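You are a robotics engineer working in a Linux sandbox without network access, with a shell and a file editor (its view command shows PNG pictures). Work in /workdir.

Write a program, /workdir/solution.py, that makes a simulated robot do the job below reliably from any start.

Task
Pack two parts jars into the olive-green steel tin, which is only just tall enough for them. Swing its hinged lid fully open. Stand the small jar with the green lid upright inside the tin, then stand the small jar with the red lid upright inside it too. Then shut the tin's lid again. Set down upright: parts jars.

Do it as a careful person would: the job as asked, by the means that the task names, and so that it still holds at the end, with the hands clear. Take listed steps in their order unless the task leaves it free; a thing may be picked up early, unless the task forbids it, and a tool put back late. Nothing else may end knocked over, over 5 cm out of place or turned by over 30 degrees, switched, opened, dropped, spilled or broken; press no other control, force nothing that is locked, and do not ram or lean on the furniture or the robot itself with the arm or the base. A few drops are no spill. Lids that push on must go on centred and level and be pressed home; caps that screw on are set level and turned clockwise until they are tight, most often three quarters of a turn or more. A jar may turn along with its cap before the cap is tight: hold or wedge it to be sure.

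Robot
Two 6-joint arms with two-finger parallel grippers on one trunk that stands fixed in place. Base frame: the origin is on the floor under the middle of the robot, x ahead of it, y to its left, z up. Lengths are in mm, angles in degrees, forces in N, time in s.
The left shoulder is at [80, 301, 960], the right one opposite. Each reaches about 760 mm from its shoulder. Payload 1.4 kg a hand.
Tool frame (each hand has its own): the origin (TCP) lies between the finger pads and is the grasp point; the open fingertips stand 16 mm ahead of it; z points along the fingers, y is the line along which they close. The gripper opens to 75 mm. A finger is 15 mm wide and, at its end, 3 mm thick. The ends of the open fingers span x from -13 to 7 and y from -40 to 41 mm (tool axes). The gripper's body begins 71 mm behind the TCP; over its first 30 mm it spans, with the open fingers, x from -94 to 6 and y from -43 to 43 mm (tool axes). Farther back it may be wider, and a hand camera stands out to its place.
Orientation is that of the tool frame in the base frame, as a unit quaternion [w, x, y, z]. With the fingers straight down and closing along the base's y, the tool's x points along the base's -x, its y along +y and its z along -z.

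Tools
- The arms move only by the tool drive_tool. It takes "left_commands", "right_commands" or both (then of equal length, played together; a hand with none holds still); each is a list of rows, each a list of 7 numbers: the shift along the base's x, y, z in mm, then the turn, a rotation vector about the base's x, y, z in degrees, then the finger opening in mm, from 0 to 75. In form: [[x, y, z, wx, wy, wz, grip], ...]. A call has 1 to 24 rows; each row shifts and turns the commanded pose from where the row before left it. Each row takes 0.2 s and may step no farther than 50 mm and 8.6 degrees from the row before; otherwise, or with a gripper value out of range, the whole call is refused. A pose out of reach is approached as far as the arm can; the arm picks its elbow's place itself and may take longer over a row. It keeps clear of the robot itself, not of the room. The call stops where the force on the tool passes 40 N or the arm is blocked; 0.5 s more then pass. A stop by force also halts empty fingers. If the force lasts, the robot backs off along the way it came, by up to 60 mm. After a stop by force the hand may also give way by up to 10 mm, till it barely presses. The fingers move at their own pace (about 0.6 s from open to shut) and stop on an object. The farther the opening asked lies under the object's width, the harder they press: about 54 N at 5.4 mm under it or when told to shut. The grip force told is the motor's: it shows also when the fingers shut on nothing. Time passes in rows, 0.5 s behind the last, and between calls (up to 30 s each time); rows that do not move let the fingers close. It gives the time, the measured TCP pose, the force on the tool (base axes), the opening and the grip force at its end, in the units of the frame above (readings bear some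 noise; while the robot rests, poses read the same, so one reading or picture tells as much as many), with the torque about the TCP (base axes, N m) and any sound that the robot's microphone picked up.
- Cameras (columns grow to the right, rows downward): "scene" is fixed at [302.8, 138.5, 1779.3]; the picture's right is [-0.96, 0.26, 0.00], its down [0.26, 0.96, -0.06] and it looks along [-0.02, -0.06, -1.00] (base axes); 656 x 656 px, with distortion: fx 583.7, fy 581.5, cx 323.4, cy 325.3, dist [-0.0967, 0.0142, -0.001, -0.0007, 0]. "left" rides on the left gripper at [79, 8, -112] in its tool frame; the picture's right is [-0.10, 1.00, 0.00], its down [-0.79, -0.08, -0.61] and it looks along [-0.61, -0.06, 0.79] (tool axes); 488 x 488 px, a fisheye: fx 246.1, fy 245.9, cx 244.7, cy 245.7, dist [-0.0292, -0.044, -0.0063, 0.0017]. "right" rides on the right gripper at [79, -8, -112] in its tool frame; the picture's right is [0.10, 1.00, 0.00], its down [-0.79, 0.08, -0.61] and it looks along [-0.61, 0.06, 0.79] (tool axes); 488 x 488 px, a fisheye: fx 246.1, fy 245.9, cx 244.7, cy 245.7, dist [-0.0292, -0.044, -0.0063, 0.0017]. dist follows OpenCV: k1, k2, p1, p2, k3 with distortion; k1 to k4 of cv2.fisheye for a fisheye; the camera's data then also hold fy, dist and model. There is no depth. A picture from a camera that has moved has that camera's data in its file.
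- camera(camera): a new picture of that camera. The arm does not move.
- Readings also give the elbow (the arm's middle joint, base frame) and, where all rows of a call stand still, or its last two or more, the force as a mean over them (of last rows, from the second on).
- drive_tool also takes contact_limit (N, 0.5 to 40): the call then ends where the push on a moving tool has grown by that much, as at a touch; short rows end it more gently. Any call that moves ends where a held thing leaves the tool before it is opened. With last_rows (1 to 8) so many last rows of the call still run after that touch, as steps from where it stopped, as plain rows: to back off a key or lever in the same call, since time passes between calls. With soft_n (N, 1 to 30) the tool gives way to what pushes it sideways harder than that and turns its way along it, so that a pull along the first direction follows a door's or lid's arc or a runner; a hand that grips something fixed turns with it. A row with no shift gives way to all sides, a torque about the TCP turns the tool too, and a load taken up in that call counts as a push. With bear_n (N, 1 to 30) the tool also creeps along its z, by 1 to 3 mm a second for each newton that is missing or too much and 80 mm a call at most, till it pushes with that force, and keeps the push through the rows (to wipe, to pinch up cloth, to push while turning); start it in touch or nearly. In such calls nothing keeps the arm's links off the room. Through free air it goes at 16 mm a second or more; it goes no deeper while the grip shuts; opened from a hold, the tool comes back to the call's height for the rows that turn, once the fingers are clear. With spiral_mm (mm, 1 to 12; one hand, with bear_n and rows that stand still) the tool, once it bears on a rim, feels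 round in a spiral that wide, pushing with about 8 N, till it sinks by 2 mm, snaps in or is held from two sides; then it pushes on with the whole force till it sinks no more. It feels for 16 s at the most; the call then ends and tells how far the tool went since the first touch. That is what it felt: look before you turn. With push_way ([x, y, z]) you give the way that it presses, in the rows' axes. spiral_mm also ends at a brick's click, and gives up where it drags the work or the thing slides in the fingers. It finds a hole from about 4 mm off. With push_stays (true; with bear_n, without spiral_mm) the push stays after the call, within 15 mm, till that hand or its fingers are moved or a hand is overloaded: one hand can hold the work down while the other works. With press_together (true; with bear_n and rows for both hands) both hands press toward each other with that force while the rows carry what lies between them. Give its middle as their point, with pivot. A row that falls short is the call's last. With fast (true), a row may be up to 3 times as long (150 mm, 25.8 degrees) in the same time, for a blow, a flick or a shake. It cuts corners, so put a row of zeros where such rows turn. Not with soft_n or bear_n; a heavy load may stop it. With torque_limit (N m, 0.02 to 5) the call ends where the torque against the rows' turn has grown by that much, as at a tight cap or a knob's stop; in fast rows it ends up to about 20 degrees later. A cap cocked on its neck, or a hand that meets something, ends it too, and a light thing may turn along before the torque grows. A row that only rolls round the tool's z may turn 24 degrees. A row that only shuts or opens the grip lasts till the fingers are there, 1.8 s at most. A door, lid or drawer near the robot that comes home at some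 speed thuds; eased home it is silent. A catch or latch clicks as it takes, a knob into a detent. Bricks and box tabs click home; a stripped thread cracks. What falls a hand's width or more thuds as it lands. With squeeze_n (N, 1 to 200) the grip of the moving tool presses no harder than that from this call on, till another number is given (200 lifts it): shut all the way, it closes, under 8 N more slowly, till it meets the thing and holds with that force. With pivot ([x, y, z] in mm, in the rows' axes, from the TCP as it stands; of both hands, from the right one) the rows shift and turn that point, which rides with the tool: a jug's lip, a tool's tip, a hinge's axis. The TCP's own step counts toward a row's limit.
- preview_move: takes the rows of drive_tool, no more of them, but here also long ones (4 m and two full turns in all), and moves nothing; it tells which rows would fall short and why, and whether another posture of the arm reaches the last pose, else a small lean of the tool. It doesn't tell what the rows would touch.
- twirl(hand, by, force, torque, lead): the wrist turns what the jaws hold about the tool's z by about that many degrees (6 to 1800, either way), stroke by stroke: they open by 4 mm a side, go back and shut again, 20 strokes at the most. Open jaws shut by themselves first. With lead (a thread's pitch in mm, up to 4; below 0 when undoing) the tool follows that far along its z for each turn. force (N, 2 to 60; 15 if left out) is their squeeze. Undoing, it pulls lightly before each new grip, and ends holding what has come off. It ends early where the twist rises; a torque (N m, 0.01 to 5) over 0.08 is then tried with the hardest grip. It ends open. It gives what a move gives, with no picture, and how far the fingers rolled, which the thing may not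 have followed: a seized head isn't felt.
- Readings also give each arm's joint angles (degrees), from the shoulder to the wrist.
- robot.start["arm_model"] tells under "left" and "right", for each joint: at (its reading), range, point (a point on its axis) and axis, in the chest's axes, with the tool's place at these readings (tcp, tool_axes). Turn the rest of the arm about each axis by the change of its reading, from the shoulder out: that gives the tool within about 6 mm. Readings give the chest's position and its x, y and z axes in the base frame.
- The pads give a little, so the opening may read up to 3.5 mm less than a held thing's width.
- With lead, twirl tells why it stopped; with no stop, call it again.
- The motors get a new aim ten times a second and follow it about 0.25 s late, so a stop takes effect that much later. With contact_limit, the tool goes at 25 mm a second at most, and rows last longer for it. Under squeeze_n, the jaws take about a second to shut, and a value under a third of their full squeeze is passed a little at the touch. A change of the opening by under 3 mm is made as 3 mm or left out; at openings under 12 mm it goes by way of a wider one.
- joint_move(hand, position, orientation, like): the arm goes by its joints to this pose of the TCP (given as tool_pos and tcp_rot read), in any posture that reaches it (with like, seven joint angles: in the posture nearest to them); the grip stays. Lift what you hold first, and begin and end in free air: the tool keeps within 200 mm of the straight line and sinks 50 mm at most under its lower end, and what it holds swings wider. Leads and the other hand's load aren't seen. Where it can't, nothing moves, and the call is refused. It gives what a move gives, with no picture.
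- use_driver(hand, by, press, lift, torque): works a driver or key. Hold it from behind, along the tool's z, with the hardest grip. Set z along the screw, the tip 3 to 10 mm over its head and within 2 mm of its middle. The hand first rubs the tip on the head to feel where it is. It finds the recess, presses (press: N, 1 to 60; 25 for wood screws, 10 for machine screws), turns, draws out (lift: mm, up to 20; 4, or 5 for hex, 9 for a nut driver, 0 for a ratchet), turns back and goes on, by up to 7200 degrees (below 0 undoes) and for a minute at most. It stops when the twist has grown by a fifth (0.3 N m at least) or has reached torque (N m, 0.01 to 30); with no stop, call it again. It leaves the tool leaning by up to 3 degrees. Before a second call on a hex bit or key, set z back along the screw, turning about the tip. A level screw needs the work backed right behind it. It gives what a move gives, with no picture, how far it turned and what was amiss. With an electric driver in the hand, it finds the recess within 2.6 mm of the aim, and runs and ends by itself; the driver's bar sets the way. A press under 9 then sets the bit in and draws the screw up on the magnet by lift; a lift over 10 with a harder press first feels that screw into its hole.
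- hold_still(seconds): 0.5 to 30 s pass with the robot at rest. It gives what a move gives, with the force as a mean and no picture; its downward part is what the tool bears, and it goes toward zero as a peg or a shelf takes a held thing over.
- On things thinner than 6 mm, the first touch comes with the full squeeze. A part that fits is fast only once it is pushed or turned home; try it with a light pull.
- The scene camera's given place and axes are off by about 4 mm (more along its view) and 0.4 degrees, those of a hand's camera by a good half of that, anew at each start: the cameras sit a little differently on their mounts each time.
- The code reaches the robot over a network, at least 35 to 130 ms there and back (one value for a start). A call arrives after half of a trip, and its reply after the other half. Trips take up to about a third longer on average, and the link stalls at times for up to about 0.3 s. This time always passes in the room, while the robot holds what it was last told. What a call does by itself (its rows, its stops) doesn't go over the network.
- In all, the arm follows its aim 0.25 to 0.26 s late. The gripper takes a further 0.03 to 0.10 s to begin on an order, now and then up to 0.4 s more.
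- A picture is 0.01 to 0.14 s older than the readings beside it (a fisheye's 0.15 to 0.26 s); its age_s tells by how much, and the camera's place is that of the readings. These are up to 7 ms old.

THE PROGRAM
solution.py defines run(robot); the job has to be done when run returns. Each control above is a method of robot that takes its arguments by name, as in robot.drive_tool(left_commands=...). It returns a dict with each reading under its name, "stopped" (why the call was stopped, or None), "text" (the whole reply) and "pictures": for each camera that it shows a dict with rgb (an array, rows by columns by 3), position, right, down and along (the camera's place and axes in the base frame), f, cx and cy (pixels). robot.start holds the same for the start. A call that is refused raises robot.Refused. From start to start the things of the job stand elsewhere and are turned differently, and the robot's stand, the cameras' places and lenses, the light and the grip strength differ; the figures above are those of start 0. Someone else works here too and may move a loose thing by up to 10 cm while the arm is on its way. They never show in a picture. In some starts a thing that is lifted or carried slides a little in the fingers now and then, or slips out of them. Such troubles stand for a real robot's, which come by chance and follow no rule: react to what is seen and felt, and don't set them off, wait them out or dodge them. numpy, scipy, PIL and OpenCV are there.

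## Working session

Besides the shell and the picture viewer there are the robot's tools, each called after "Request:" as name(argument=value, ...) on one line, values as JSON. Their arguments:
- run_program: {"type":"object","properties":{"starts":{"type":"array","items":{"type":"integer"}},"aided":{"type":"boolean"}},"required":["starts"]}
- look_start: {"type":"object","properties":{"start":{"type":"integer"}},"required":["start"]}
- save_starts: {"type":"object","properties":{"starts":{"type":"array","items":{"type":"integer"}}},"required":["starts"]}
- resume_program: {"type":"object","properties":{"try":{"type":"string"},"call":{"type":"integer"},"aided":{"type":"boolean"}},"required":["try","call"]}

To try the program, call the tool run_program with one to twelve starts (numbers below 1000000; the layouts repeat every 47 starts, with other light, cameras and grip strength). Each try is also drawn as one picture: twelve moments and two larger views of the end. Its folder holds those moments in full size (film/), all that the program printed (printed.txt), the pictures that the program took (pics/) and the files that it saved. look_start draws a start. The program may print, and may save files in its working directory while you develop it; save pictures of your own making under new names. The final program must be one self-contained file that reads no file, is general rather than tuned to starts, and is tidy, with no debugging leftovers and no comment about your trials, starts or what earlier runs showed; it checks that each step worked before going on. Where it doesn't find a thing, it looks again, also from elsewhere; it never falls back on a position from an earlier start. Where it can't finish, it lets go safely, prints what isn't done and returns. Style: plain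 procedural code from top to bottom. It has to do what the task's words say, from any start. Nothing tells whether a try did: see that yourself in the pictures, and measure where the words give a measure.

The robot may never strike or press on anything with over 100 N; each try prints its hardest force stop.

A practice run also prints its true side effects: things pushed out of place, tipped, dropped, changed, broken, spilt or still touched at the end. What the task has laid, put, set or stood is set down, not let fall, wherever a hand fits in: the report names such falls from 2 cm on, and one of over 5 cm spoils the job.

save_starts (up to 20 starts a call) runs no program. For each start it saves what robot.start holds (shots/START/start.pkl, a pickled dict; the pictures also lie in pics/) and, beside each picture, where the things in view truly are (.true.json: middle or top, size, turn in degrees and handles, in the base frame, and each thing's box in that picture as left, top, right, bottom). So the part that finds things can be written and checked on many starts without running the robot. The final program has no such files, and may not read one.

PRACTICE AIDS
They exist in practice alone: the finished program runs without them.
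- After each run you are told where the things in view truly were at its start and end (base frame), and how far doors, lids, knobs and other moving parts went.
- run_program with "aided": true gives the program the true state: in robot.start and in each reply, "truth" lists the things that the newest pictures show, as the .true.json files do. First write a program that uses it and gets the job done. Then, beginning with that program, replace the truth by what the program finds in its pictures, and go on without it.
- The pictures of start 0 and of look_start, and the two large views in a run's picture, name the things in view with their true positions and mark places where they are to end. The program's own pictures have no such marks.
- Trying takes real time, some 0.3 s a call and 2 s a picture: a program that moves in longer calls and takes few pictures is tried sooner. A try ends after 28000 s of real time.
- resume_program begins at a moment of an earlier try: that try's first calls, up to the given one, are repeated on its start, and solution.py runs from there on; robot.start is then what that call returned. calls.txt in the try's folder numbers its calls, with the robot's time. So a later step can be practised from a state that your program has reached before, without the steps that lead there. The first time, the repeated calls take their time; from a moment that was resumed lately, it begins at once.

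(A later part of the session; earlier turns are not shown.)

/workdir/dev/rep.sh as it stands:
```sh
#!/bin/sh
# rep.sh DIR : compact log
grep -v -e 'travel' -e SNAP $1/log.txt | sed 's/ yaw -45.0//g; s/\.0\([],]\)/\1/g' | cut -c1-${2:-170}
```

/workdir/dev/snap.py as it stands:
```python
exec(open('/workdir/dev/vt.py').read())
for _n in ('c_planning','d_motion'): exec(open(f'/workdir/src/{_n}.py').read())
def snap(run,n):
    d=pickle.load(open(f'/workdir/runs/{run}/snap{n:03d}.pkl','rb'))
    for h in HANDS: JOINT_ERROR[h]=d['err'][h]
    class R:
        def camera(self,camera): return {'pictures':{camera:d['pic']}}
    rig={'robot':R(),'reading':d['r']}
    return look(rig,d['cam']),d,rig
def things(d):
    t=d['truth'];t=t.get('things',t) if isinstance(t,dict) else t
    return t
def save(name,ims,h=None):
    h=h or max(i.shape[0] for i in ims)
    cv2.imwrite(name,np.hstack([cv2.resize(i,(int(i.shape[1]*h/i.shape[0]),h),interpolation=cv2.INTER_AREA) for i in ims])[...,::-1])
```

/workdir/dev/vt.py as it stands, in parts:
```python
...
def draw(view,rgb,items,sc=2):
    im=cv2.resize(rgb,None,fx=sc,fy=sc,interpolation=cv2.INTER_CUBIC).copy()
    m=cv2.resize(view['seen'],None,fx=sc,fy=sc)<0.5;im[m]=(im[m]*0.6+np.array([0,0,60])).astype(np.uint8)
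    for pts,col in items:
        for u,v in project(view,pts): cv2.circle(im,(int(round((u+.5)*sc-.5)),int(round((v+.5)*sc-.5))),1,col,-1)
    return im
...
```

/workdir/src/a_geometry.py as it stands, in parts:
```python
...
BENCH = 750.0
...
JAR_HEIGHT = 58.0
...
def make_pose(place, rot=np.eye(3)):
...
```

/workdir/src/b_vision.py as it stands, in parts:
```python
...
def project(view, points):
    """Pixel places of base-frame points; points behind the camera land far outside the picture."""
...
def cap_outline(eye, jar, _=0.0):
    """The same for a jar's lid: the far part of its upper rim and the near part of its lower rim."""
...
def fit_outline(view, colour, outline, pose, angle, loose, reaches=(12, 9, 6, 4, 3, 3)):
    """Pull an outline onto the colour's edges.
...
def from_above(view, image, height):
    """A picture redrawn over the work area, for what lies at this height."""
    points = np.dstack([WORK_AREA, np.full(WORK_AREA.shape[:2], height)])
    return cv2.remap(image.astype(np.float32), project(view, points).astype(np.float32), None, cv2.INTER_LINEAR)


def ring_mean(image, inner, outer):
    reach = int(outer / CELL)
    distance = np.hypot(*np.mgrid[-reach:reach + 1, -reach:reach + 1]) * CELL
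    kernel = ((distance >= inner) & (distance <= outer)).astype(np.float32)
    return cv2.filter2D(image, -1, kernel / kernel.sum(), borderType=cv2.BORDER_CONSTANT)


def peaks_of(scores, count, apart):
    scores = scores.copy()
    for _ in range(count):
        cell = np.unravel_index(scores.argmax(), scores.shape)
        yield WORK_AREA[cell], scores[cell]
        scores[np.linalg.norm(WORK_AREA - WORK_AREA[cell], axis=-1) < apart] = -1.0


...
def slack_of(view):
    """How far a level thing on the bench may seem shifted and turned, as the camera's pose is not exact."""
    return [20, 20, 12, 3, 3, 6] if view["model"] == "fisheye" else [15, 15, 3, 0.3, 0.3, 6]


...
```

```bash
cd /workdir && grep -e SNAP runs/010_start12/log.txt | head -20 | awk '{printf "%s:%s:%s  ",$1,$3,$4}'; grep survey runs/010_start12/log.txt | head -5 | cut -c1-160; cat > dev/sh.py <<'EOF'
# sh.py RUN SIZE n n n ... : raw snaps side by side
import sys,pickle,cv2,numpy as np
run=sys.argv[1];sz=int(sys.argv[2]);ims=[]
for n in sys.argv[3:]:
    d=pickle.load(open(f'/workdir/runs/{run}/snap{int(n):03d}.pkl','rb'));i=cv2.resize(np.asarray(d['pic']['rgb']),(sz,sz),interpolation=cv2.INTER_AREA if sz<488 else cv2.INTER_CUBIC)
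    cv2.putText(i,f"{n} {d['cam']}",(2,14),0,0.5,(255,255,0),1);ims.append(i)
c=min(len(ims),max(1,1500//sz))
while len(ims)%c: ims.append(ims[0]*0)
cv2.imwrite('/workdir/pics/a.png',np.vstack([np.hstack(ims[i:i+c]) for i in range(0,len(ims),c)])[...,::-1])
EOF
python3 dev/sh.py 010_start12 488 1 6 9 10 16 17
```

```text
7.0:1:scene  12.2:2:scene  16.4:3:left  20.8:4:left  24.2:5:left  43.3:6:left  52.2:7:scene  57.2:8:scene  61.4:9:left  68.3:10:right  72.9:11:right  74.5:12:right  81.6:13:scene  86.7:14:scene  90.8:15:left  97.7:16:right  102.3:17:right  103.9:18:right  113.5:19:right  125.4:20:right    16.4 survey () ([534.3 -72.5] -4.05 0.88) {green:[ 688.2 -110.5 808. ] blue:[ 780.7 -173. 808. ] red:[441.2 139.7 808. ]}
  68.3 survey () ([529. -64.6] -3.55 99.79) {green:[ 688.3 -110.4 808. ] blue:[ 780.7 -173.1 808. ] red:[435.1 124.6 808. ]}
  97.7 survey () ([531.2 -64.6] -3.92 99.53) {green:[ 688.2 -110.5 808. ] blue:[ 780.7 -173. 808. ] red:[432.9 122.3 808. ]}
 147.0 survey () ([531. -65.1] -3.94 99.21) {green:[530.9 -67.3 808. ] blue:[ 780.7 -173.1 808. ] red:[434.6 133.1 808. ]}
 166.1 survey () ([531.3 -64.7] -3.93 99.60) {blue:[ 780.7 -173. 808. ] red:[435. 133.9 808. ] green:[531.2 -66.8 808. ]}
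```

View /workdir/pics/a.png

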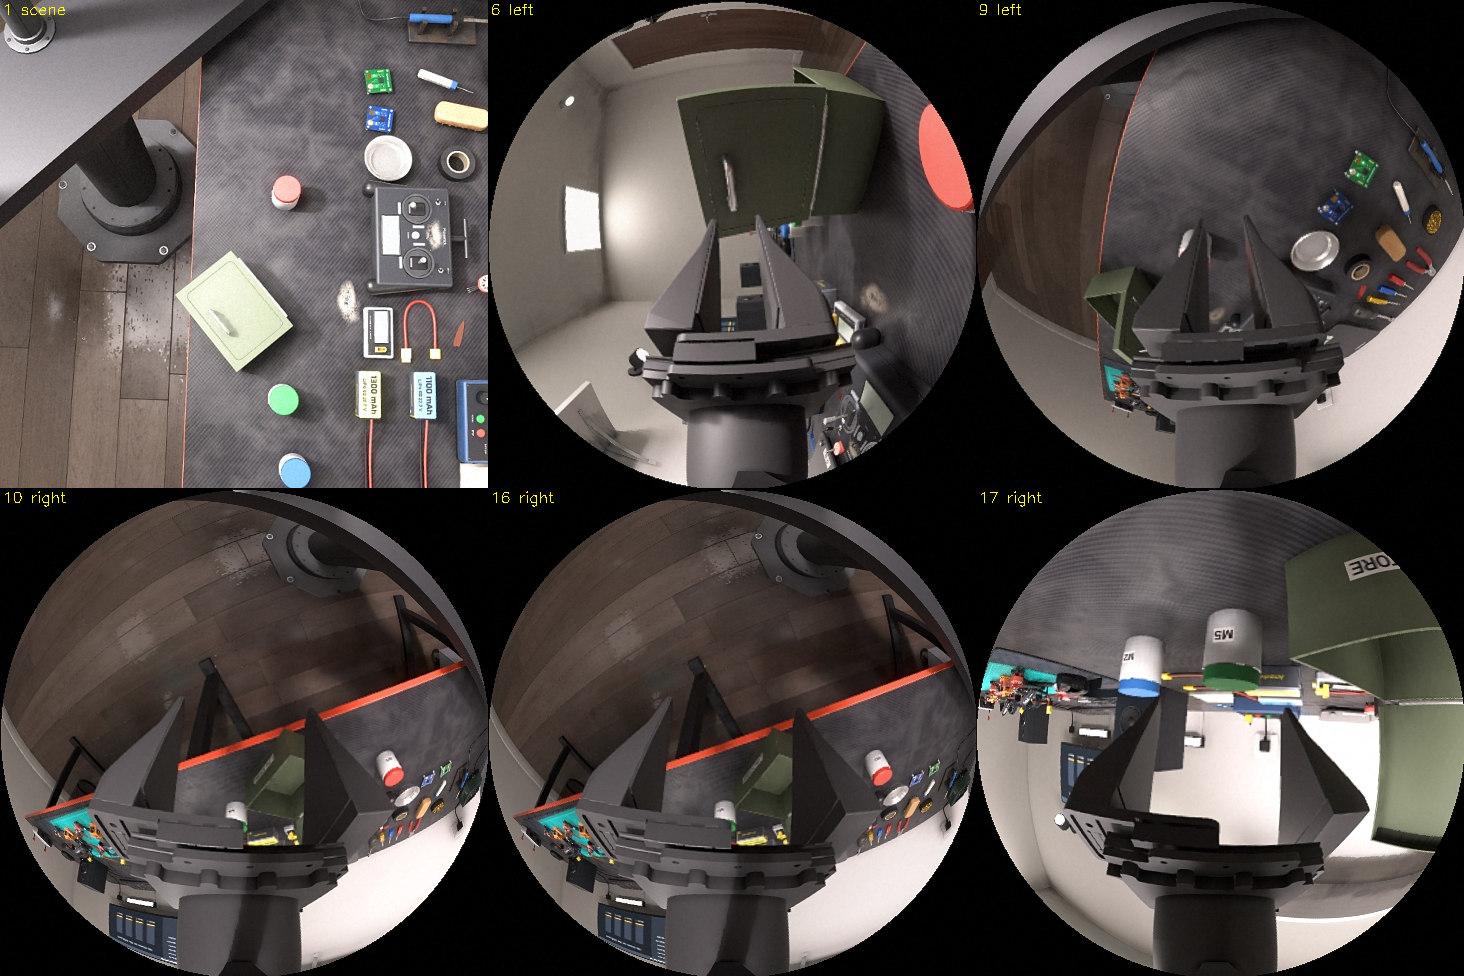

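```bash
cd /workdir && python3 dev/sh.py 010_start12 488 18 19 20 && cp pics/a.png pics/b.png; for s in 13 17; do echo == $s; grep -v -e travel -e 'TRUTH lid=[-0-9.]*$' runs/010_start$s/log.txt | sed 's/ green=[^]]*]//; s/ red=[^]]*]//; s/{.*}//; s/ yaw -45.0//g' | cut -c1-120 | head -$((s==13?16:42)); done
```

```text
== 13
   7.5 SNAP 1 scene call 3
   7.5 TRUTH lid=-0.0
  13.8 SNAP 2 scene call 6
  13.8 TRUTH lid=-0.0
  18.2 SNAP 3 left call 8
  18.2 TRUTH lid=-0.0 steel=[450.0, 123.0, 781.0] yaw -161.0
  18.2 survey () ([447.3 136.3] -160.77 1.05) 
  18.2 tin place 0.98
  28.0 STOPPED None ght hand out of reach, approached as far as the arm can: row 13 (row 13: the arm would meet the othe
  38.1 SNAP 4 scene call 14
  38.1 TRUTH lid=-0.0
  44.6 SNAP 5 scene call 17
  44.6 TRUTH lid=-0.0
  49.0 SNAP 6 left call 19
  49.0 TRUTH lid=-0.0 steel=[450.0, 123.0, 781.0] yaw -161.0
  49.0 survey () ([447.3 136.2] -160.93 1.17) 
== 17
   7.1 SNAP 1 scene call 3
   7.1 TRUTH lid=-0.0
   7.1 survey () ([368.2 125.6] -117.46 0.66) 
   7.1 tin place 1.43
  15.8 SNAP 2 right call 6
  15.8 TRUTH lid=-0.0 steel=[366.0, 130.0, 781.0] yaw -117.0
  15.8 locate_tin 0.95 0.84 [-6.1 14.9 11.5] [ 2.5 -1.1 -2. ] 0.30
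  15.8 calibrate right [-0.3 0.8 0.6 0.8 0.1 -2.2]
  17.6 SNAP 3 right call 8
  17.6 TRUTH lid=-0.0 steel=[366.0, 130.0, 781.0] yaw -117.0
  17.6 locate_tin 0.99 0.84 [-2.1 0.4 -0.4] [0.5 0.1 0.1] 0.54
  24.3 pinch True 5.70 [-0.2 1.7 0.8]
  36.6 led True 5.50 [-3.8 -1. 0.9]
  40.5 SNAP 4 right call 18
  40.5 TRUTH lid=95.2 steel=[377.0, 136.0, 781.0] yaw -123.0
  40.5 locate_tin 0.89 0.82 [ 7.3 2.3 -4.3] [-1. 0.2 -6.1] 94.31
  48.1 SNAP 5 scene call 21
  48.1 TRUTH lid=95.2
  53.5 SNAP 6 scene call 24
  53.5 TRUTH lid=95.2
  57.8 SNAP 7 left call 26
  57.8 TRUTH lid=95.2 steel=[377.0, 136.0, 781.0] yaw -123.0
  57.8 survey () ([378.9 132.3] -123.32 96.13) 
  66.2 SNAP 8 right call 29
  66.2 TRUTH lid=95.2 steel=[377.0, 136.0, 781.0] yaw -123.0
  66.2 locate_tin 0.93 0.75 [-15.4 -0.8 -5.1] [-0. -0.3 -0.4] 94.85
  66.2 calibrate right [-0.4 0.5 0.4 1. 0.1 -1.8]
  69.9 SNAP 9 right call 33
  69.9 TRUTH lid=95.2 steel=[377.0, 136.0, 781.0] yaw -123.0
  69.9 locate_tin 0.81 0.75 [ 0.6 -0.3 1.4] [-0.4 0.1 0. ] 94.33
  77.2 pinch True 5.70 [ 0.8 -0.4 0.4]
  80.6 led True 5.70 [-0.9 0.8 2.7]
  85.3 SNAP 10 right call 43
  85.3 TRUTH lid=99.7 steel=[378.0, 136.0, 781.0] yaw -123.0
  85.3 locate_tin 0.90 0.78 [ 2. -1.4 -0.6] [-0. -0.1 -0.1] 98.90
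  95.8 SNAP 11 scene call 47
  95.8 TRUTH lid=99.7
 101.1 SNAP 12 scene call 50
 101.1 TRUTH lid=99.7
 105.4 SNAP 13 left call 52
 105.4 TRUTH lid=99.7 steel=[378.0, 136.0, 781.0] yaw -123.0
 105.4 survey () ([379.6 131.4] -123.43 100.22) 
```

View /workdir/pics/b.png

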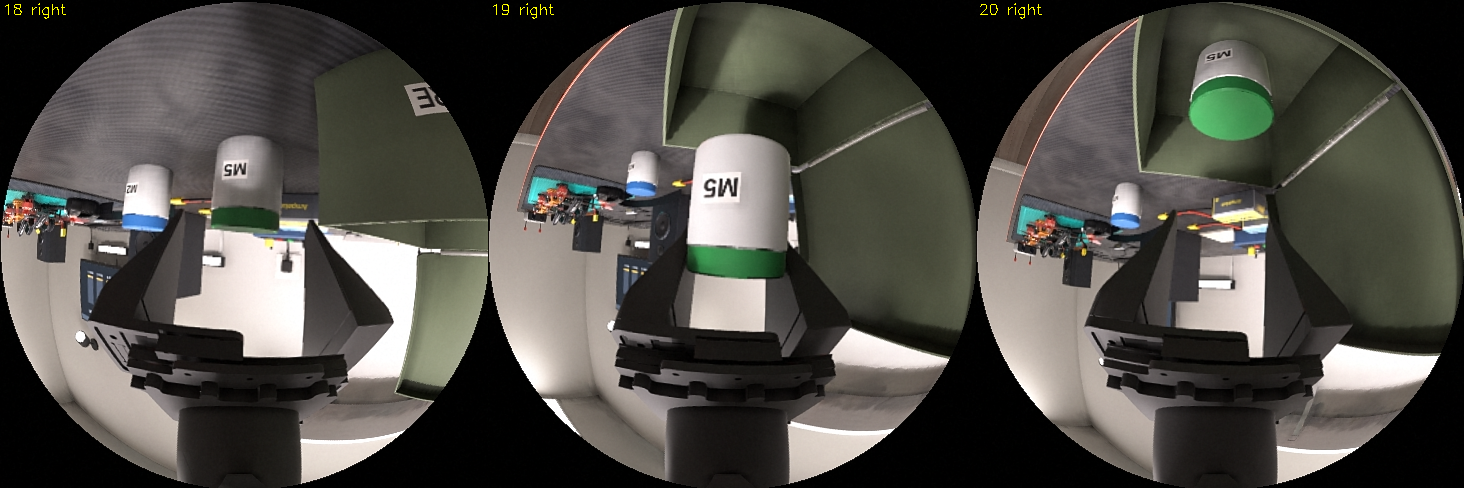

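```bash
cd /workdir && grep -v -e 'TRUTH lid=[-0-9.]*$' runs/010_start17/log.txt | sed 's/ red=[^]]*]//; s/ yaw -45.0//g' | cut -c1-170 | awk '$1>105' | head -30; python3 - <<'EOF'
import pickle,cv2,numpy as np
ims=[]
for run,n in (('010_start13',1),('010_start17',5),('010_start12',7)):
    ims.append(cv2.resize(pickle.load(open(f'runs/{run}/snap{n:03d}.pkl','rb'))['pic']['rgb'],(500,500),interpolation=cv2.INTER_AREA))
cv2.imwrite('pics/a.png',np.hstack(ims)[...,::-1])
EOF
```

```text
 105.4 SNAP 13 left call 52
 105.4 TRUTH lid=99.7 steel=[378.0, 136.0, 781.0] yaw -123.0
 105.4 survey () ([379.6 131.4] -123.43 100.22) {green:[491.6 -56.9 808. ] blue:[ 583.3 -121.1 808. ] red:[237.2 202.2 808. ]}
 105.4 travel right 1.00 79.80 40.81 41.85 [[ 191. -529. 1014.] [ 420. -408. 965.] [ 483. -89. 873.] [ 472. -50. 861.]]
 113.5 SNAP 14 right call 55
 113.5 TRUTH lid=99.7 green=[490.0, -52.0, 802.0] steel=[378.0, 136.0, 781.0] yaw -123.0
 113.5 locate_jar green 1.00 1.00 [-8.3 4.9 -1.4] [ 0.1 -0.1 -0. ]
 118.2 SNAP 15 right call 60
 118.2 TRUTH lid=99.7 green=[490.0, -52.0, 802.0] steel=[378.0, 136.0, 781.0] yaw -123.0
 118.2 locate_jar green 1.00 1.00 [-2.6 -0.7 0.4] [-0.1 -0.3 -0. ]
 124.3 grip True 44.00 59.40 [ 0.6 -0.4 -0. ]
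 126.0 travel right 1.00 18.67 17.95 17.95 [[451. -65. 930.] [349. -2. 981.] [322. 16. 957.] [350. 101. 880.]]
 131.1 STOPPED None ht hand out of reach, approached as far as the arm can: row 22 (row 22: the arm would meet the other arm; short by 14.0 mm and 0.0 degrees) right join
 131.1 travel right 1.00 26.96 18.67 18.67 [[ 322. 88. 944.] [ 350. 22. 1089.] [ 437. -61. 957.] [ 476. -52. 819.]]
 132.0 STOPPED None ight hand out of reach, approached as far as the arm can: row 1 (row 1: the arm would meet the other arm; short by 35.0 mm and 2.0 degrees) right join
 132.0 travel left 1.00 78.91 78.91 79.75 [[ 327. 245. 953.] [ 317. 347. 984.] [ 268. 433. 1014.] [ 260. 440. 1017.]]
 134.9 SNAP 16 scene call 70
 134.9 TRUTH lid=99.7 green=[357.0, 91.0, 893.0] yaw 32.0 tilt 2 steel=[378.0, 136.0, 781.0] yaw -123.0
 134.9 travel left 1.00 79.73 79.73 79.75 [[ 257. 445. 1016.] [ 218. 487. 1017.] [ 169. 519. 1017.] [ 163. 522. 1017.]]
 140.4 SNAP 17 scene call 72
 140.4 TRUTH lid=99.7 green=[357.0, 91.0, 893.0] yaw 32.0 tilt 1 steel=[378.0, 136.0, 781.0] yaw -123.0
 140.4 travel left 1.00 79.71 79.00 79.00 [[ 177. 514. 1013.] [ 295. 410. 986.] [ 327. 248. 956.] [ 323. 229. 952.]]
 147.2 SNAP 18 left call 74
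 147.2 TRUTH lid=99.7 green=[357.0, 91.0, 893.0] yaw 32.0 tilt 2 steel=[378.0, 136.0, 781.0] yaw -123.0
 147.2 travel left 1.00 78.99 78.99 79.75 [[ 325. 244. 956.] [ 316. 346. 986.] [ 268. 433. 1014.] [ 260. 440. 1017.]]
 151.4 travel left 1.00 79.72 65.02 65.02 [[ 271. 426. 1013.] [ 319. 277. 986.] [ 265. 122. 956.] [ 253. 107. 952.]]
 154.1 STOPPED None oint angles: [53.8, 46.8, 0.0, 57.0, 60.2, 89.6, -1.0] right_elbow: [185.3, -128.9, 1141.2] left joints allow a turn about the tool's z of: [0.0, -110
 154.1 travel left 1.00 79.84 79.75 79.75 [[ 316. 251. 982.] [ 309. 348. 999.] [ 267. 432. 1015.] [ 260. 440. 1017.]]
 156.9 travel left 1.00 79.69 79.00 79.00 [[ 265. 433. 1009.] [ 296. 407. 984.] [ 321. 375. 956.] [ 323. 371. 952.]]
 159.0 SNAP 19 left call 79
```

View /workdir/pics/a.png

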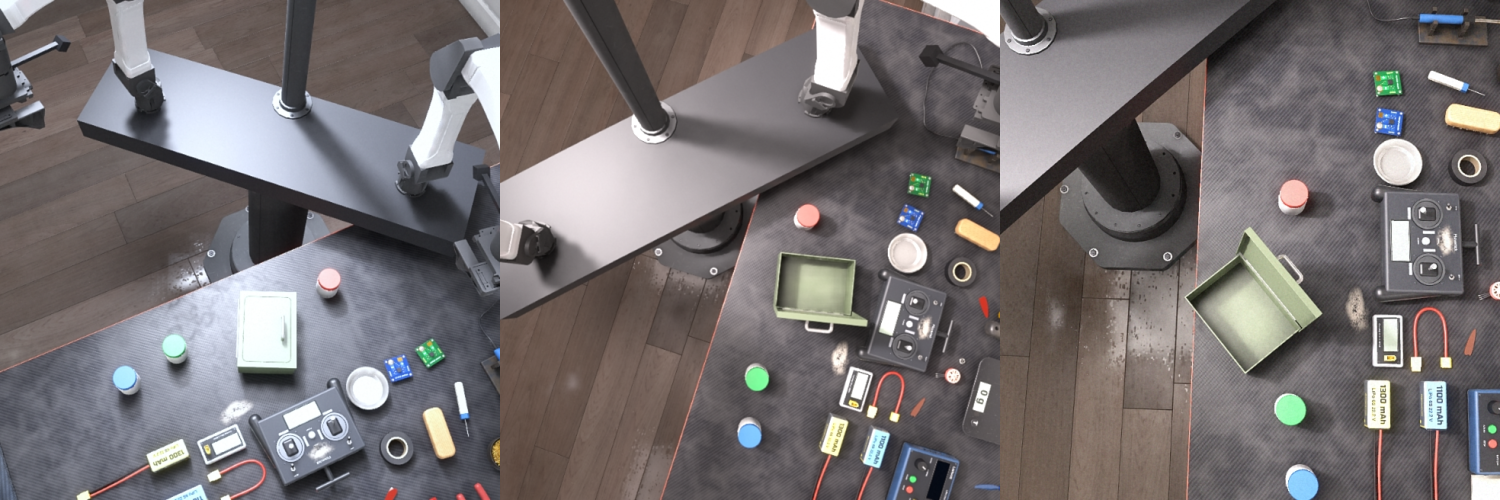

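```bash
cd /workdir && cat > dev/t21.py <<'EOF'
exec(open('/workdir/dev/snap.py').read())
ims=[]
for run,n,p,colour in (('010_start13',1,(305,204),'red'),('010_start17',5,(250,189),'red'),('010_start12',7,(443,132),'red'),('010_start13',1,(545,-36),'green')):
    view,d,rig=snap(run,n)
    strength = from_above(view, view[colour] / view["light"], BENCH + JAR_HEIGHT - 2)
    inside, around = ring_mean(strength, 0, 19), ring_mean(strength, 28, 34)
    spread = np.sqrt(np.maximum(ring_mean(strength ** 2, 0, 19) - inside ** 2, 0))
    scores = (inside - around - spread) / (inside + 0.01)
    for place, score in peaks_of(scores, 2, 40):
        jar, _, matched, shown = fit_outline(view, colour, cap_outline, make_pose([*place, BENCH + JAR_HEIGHT]), 0.0, slack_of(view)[:5] + [0, 0], (5, 3, 3))
        print(run,place,round(score,2),matched,shown,jar[:3,3])
        if np.hypot(*(place-p))<25: J=jar
    im=draw(view,d['pic']['rgb'],[(cap_outline(view['position'],J)[0],(0,0,255))],6)
    c=(project(view,J[:3,3])*6).astype(int);m=cv2.resize((view[colour+' share']*255).astype(np.uint8),None,fx=6,fy=6)
    sl=np.s_[c[1]-150:c[1]+150,c[0]-150:c[0]+150]
    ims.append(np.vstack([im[sl],np.dstack([m[sl]]*3)]))
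save('pics/a.png',ims)
EOF
python3 dev/t21.py
```

```text
010_start13 [300.  217.5] 0.52 0.7 1.0 [299.  219.6 808.1]
010_start13 [150.  102.5] 0.31 0.55 1.0 [151.1 100.9 807.9]
010_start17 [252.5 187.5] 0.55 0.7833333333333333 1.0 [253.9 185.9 808.2]
010_start17 [ 422.5 -542.5] 0.2 0.2833333333333333 1.0 [ 416.8 -547.   808.1]
010_start12 [447.5 130. ] 0.46 0.7833333333333333 1.0 [446.9 128.9 808.4]
010_start12 [157.5 127.5] 0.29 0.35 1.0 [164.  126.4 807.8]
010_start13 [540.  -22.5] 0.72 1.0 1.0 [541.7 -24.  808.4]
010_start13 [382.5 455. ] 0.61 0.6333333333333333 1.0 [378.3 453.7 808.1]
```

View /workdir/pics/a.png

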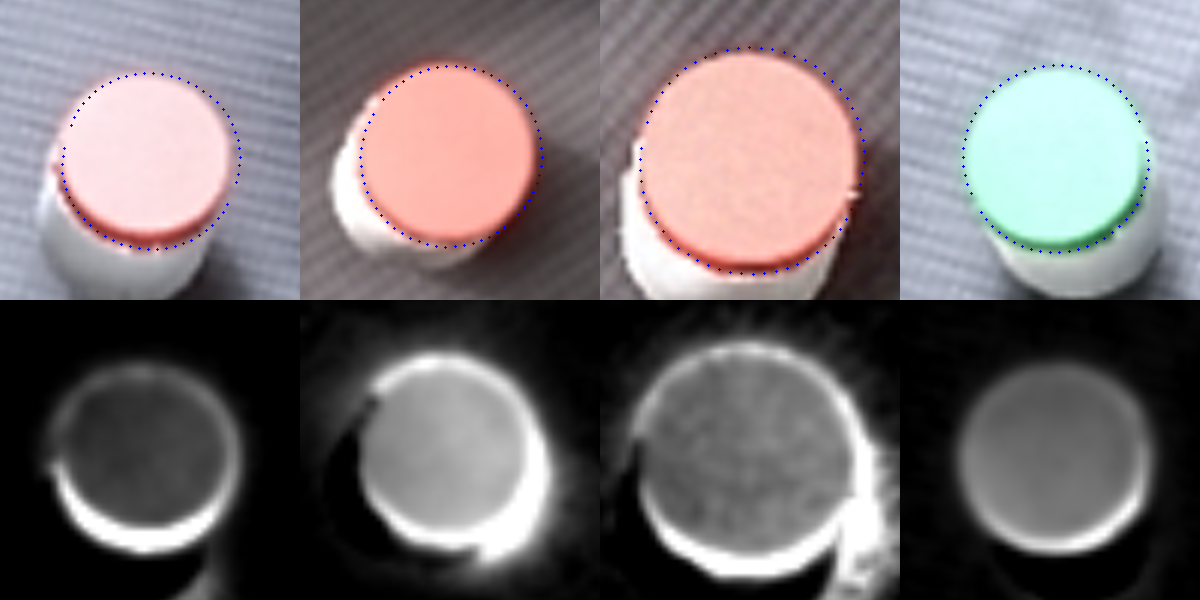

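```bash
cd /workdir && cat > dev/brief.py <<'EOF'
# brief.py RUNDIR... : one line of events a run
import sys,re
for d in sys.argv[1:]:
    out=[];last={}
    for l in open(d+'/log.txt'):
        w=l.split();t=w[0];k=w[1]
        if k=='TRUTH':
            for n,v in re.findall(r'(steel|green|red)=\[([^\]]*)\]',l):
                p=[float(x) for x in v.split(',')]
                if n in last and max(abs(a-b) for a,b in zip(p,last[n]))>15 and (n=='steel' or (p[2]<803 and last[n][2]<803) or p[2]<795): out.append(f'<{n} {last[n]}->{p}>'.replace('.0',''))
                last[n]=p
            m=re.search(r'lid=([-0-9.]+)',l)
            if m and abs(float(m[1])-last.get('lid',0))>0.8: out.append('lid='+m[1]);last['lid']=float(m[1])
            m=re.search(r'tilt (\d+)',l)
            if m and int(m[1])>5: out.append('TILT'+m[1])
        elif k=='survey': out.append('S' if w[2]=='()' else 'S!'+l.split('survey')[1].split(')')[0])
        elif k=='SNAP' and w[3]=='scene': out.append('.')
        elif k in('pinch','led','grip','lowered'): out.append(k[:3]+('' if w[2]=='True' else '!!')+(w[3][:4] if k in('grip','lowered') else '')+'@'+t.split('.')[0])
        elif k=='locate_tin' and (float(w[2])<.75 or float(w[3])<.33): out.append(f'tin?{w[2]}/{w[3]}@{t}')
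        elif k=='locate_jar' and float(w[3])<.8: out.append(f'jar?{w[3]}@{t}')
        elif k in('STOPPED','HEARD','NOTE'): out.append('['+' '.join(w[1:])[:70]+']')
        elif k=='END': out.append(f'END {t} cpu {w[3]}')
    print(d.split('/')[-1],' '.join(out))
EOF
python3 dev/brief.py runs/010_start{0,2,5,7,14,15,16,18}
```

```text
010_start0 . S pin@22 led@31 lid=96.6 . S pin@61 led@64 lid=99.5 . S gri44.2@91 low44.2@108 . S gri44.6@134 low44.6@146 . S pin@171 led@181 [HEARD heard: thud] lid=-0.0 . S END 192.9 cpu 6.52
010_start2 . S pin@53 led@59 <steel [574, -43, 781]->[542, -42, 781]> . S pin@85 led@95 lid=94.4 . S pin@124 led@127 lid=100.0 . S gri44.2@154 low44.2@168 . S gri43.8@197 low43.8@210 . S gri44.5@234 low44.5@249 . S gri44.8@276 low44.8@292 . S pin@325 led@335 [HEARD heard: thud] lid=-0.0 . S pin@361 led@367 <steel [537, -46, 781]->[564, -39, 781]> . S END 376.7 cpu 61.43
010_start5 . S pin@32 led@36 . S pin@59 led@66 lid=99.4 . S gri44.1@89 low43.4@103 . S gri43.4@132 low43.4@145 . S pin@173 led@180 lid=-0.0 . S pin@201 led@205 . S END 214.3 cpu 19.58
010_start7 . S pin@39 led@44 <steel [533, 50, 781]->[513, 48, 781]> . S pin@71 led@83 lid=94.7 . S pin@109 led@113 lid=98.7 . S gri44.8@136 jar?0.62@142.7 low44.8@152 . S gri43.8@178 low43.8@191 . S pin@219 [HEARD heard: thud] led@231 lid=-0.0 . S pin@254 led@259 . S END 268.6 cpu 25.36
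010_start14 . S pin@23 led@33 lid=95.7 . . S pin@70 led@74 lid=100.0 . S gri43.9@107 low43.9@122 . . S gri44.9@157 low44.9@174 . S pin@202 [HEARD heard: thud] led@212 lid=-0.0 . S END 221.3 cpu 9.11
010_start15 . S pin@20 led@30 lid=98.1 . S gri44.6@53 low44.6@66 . S gri45.0@88 low45.0@102 . S pin@126 [HEARD heard: thud] led@136 lid=-0.0 . S END 144.1 cpu 8.34
010_start16 . S pin@47 led@52 <steel [367, 69, 781]->[363, 105, 781]> . S pin@77 led@88 lid=92.4 . S pin@112 led@116 lid=97.9 . S pin@143 led@147 lid=100.0 . S gri44.1@172 jar?0.50@180.6 low44.1@188 . S gri44.7@212 low44.4@225 . S pin@249 [HEARD heard: thud] led@260 lid=-0.0 . S pin@282 led@287 <steel [367, 101, 781]->[368, 74, 781]> . S END 295.7 cpu 41.83
010_start18 . S pin@24 led@34 lid=94.1 . S pin@56 led@60 lid=98.5 . S gri43.6@82 jar?0.57@89.0 low43.6@96 . S gri43.6@120 low43.6@137 . S pin@162 [HEARD heard: thud] led@173 lid=-0.0 . S END 183.0 cpu 7.22
```

```bash
cd /workdir && for s in 7 14 15 16 18; do grep -B1 -A1 HEARD runs/010_start$s/log.txt | cut -c1-90 | tr '\n' '|'; echo; done; tail -12 runs/010_start15/calls.txt | cut -c1-200; dev/rep.sh runs/010_start2 150 | awk '$1>135 && $1<300' | grep -v -e calibrate -e 'TRUTH lid=[-0-9.]*$' | grep -e grip -e low -e survey -e 'locate_jar' | cut -c1-150
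```

```text
 219.9 pinch True 5.90 [-0.4 -0.6 -2.2]| 228.7 HEARD heard: thud| 231.1 led True 5.90 [ 0. -0.2 1.5]|
 202.0 pinch True 5.90 [-0.3 0.1 -0.2]| 208.9 HEARD heard: thud| 212.3 led True 5.90 [ 5.8 -1.4 1.5]|
 126.4 pinch True 5.80 [-0.1 -1.6 0.1]| 132.8 HEARD heard: thud| 136.0 led True 5.80 [ 2.5 -1.8 0.7]|
 249.4 pinch True 5.80 [ 1.9 1.8 -1.9]| 257.4 HEARD heard: thud| 260.4 led True 5.80 [1.5 3.8 4.5]|
 162.5 pinch True 5.80 [-0.3 0.5 -1.4]| 170.1 HEARD heard: thud| 173.3 led True 5.80 [ 1.4 -0.8 3.2]|
71 121.2 s camera
72 122.5 s drive_tool
73 123.7 s drive_tool
74 126.4 s drive_tool
75 131.8 s drive_tool
76 132.8 s drive_tool
77 136.0 s drive_tool
78 137.4 s drive_tool
79 139.8 s drive_tool
80 139.9 s camera
81 144.1 s drive_tool
82 144.2 s camera
 139.4 survey () ([537.8 -40.6] 76.42 100.28) {green:[ 609.7 -187.7 808. ] red:[606.5 152.5 808. ] blue:[ 630.5 -298. 808. ]}
 145.7 locate_jar green 1.00 1.00 [-7.7 0.7 -1.3] [-0.4 -0.2 0. ]
 149.2 locate_jar green 1.00 1.00 [-0.2 0.8 0.9] [-0.1 -0.4 0. ]
 154.1 grip True 44.20 53.40 [ 2.6 0.2 -0.4]
 159.6 locate_jar green 0.83 1.00 [-1.5 2.2 -1.3] [-0.1 -0.2 -0. ]
 168.4 lowered True 44.20 [ 0.3 -0. -2.2] (-0.90 -0.20 2.50)
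 173.9 locate_jar green 1.00 1.00 [1.3 1.6 0.7] [-0.7 0.7 -0. ]
 179.3 survey () ([537.8 -41. ] 76.28 99.63) {red:[606.5 152.5 808. ] blue:[ 630.5 -298. 808. ] green:[538.2 -78.1 808.5]}
 185.5 locate_jar red 1.00 1.00 [ 4.9 -5.6 4. ] [-0.5 -1.5 -0. ]
 190.0 locate_jar red 1.00 1.00 [-0.5 -1.8 0.6] [-0.1 -1.8 -0. ]
 197.9 grip True 43.80 53.00 [0.8 0.5 3.2]
 203.1 locate_jar red 0.88 1.00 [ 2.9 -5. 6.8] [-2.1 -1.9 0.2]
 210.0 lowered True 43.80 [-0.2 0.5 -4.3] (-0.30 0.40 0.70)
 219.9 survey () ([538. -41.1] 76.23 99.01) {red:[618.4 145.1 808. ] blue:[ 630.5 -298. 808. ] green:[538.4 -78.3 808.5]}
 226.2 locate_jar red 1.00 1.00 [-3.4 -1.3 -3.6] [-0.1 -0.1 0. ]
 229.9 locate_jar red 1.00 1.00 [-0.1 -2.4 0.7] [ 0.6 -1.2 -0. ]
 234.8 grip True 44.50 53.00 [ 2.2 -0.4 -0.6]
 240.0 locate_jar red 0.87 1.00 [-2.7 5.2 1.6] [ 1.6 -1.9 -0. ]
 249.2 lowered True 44.50 [ 4.5 -1.8 5. ] (4.00 -1.40 3.90)
 259.6 survey () ([537.8 -40.9] 76.47 99.53) {red:[627.6 140.3 808. ] blue:[ 630.5 -298. 808. ] green:[538.3 -78.1 808.5]}
 265.7 locate_jar red 1.00 1.00 [-4.6 -1.4 -3.3] [ 0. -0.1 -0. ]
 270.1 locate_jar red 1.00 1.00 [0.9 0.3 0.2] [ 0.4 -1. 0. ]
 276.2 grip True 44.80 53.10 [-1. -0.6 -2.5]
 281.5 locate_jar red 0.98 1.00 [-2.1 -2.1 -0.1] [-0.5 0. 0. ]
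 292.3 lowered True 44.80 [ 0.3 -1.3 -0.8] (-0.20 0.70 1.20)
 297.4 locate_jar red 1.00 1.00 [ 3.9 1.3 -0.7] [ 0.6 0.5 -0. ]
```

```bash
cd /workdir && cat runs/010_start2/log.txt | awk '$1>195 && $1<293' | grep -v -e 'TRUTH lid=[-0-9.]*$' -e survey | sed 's/ yaw -90.0//g; s/\.0\([],]\)/\1/g' | cut -c1-165 | head -24
```

```text
 197.9 grip True 43.80 53.00 [0.8 0.5 3.2]
 199.5 travel left 1.00 25.24 14.70 14.70 [[599. 144. 882.] [556. 65. 967.] [530. -28. 949.] [558. -17. 879.]]
 203.1 SNAP 21 left call 102
 203.1 TRUTH lid=100.0 red=[560, -16, 883] yaw -82.0 tilt 3 green=[539, -80, 804] yaw -28.0 steel=[540, -43, 781] yaw 76.0
 203.1 locate_jar red 0.88 1.00 [ 2.9 -5. 6.8] [-2.1 -1.9 0.2]
 203.1 locate_tin 0.93 0.85 [ 8.2 -8.7 7.7] [-0.7 -3.1 -2.6] 99.84
 203.1 calibrate left [ 0.3 0.3 0.5 1.2 0.4 -2.3]
 203.1 travel left 1.00 6.47 6.47 25.24 [[551. 8. 909.] [579. 53. 906.] [589. 157. 906.] [609. 149. 827.]]
 210.0 lowered True 43.80 [-0.2 0.5 -4.3] (-0.30 0.40 0.70)
 214.4 travel left 1.00 8.76 8.76 79.75 [[ 572. 180. 943.] [ 462. 324. 1026.] [ 308. 417. 1045.] [ 260. 440. 1017.]]
 219.9 SNAP 22 scene call 111
 219.9 travel left 1.00 79.65 39.26 39.26 [[ 280. 439. 1013.] [ 463. 374. 956.] [ 586. 200. 862.] [ 592. 176. 850.]]
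 226.2 SNAP 23 left call 113
 226.2 TRUTH lid=100.0 red=[622, 143, 802] yaw -86.0 steel=[540, -43, 781] yaw 76.0 green=[539, -80, 804] yaw -28.0
 226.2 locate_jar red 1.00 1.00 [-3.4 -1.3 -3.6] [-0.1 -0.1 0. ]
 229.9 SNAP 24 left call 117
 229.9 TRUTH lid=100.0 red=[622, 143, 802] yaw -86.0 steel=[540, -43, 781] yaw 76.0 green=[539, -80, 804] yaw -28.0
 229.9 locate_jar red 1.00 1.00 [-0.1 -2.4 0.7] [ 0.6 -1.2 -0. ]
 234.8 grip True 44.50 53.00 [ 2.2 -0.4 -0.6]
 236.4 travel left 1.00 14.57 14.57 18.54 [[609. 144. 870.] [564. 65. 964.] [533. -30. 960.] [558. -17. 879.]]
 240.0 SNAP 25 left call 124
 240.0 TRUTH lid=100.0 red=[561, -19, 880] tilt 1 green=[539, -80, 804] yaw -28.0 steel=[540, -43, 781] yaw 76.0
 240.0 locate_jar red 0.87 1.00 [-2.7 5.2 1.6] [ 1.6 -1.9 -0. ]
 240.0 locate_tin 0.90 0.87 [-1.3 -1.7 0.3] [-0.1 -0.4 -0.2] 100.14
```

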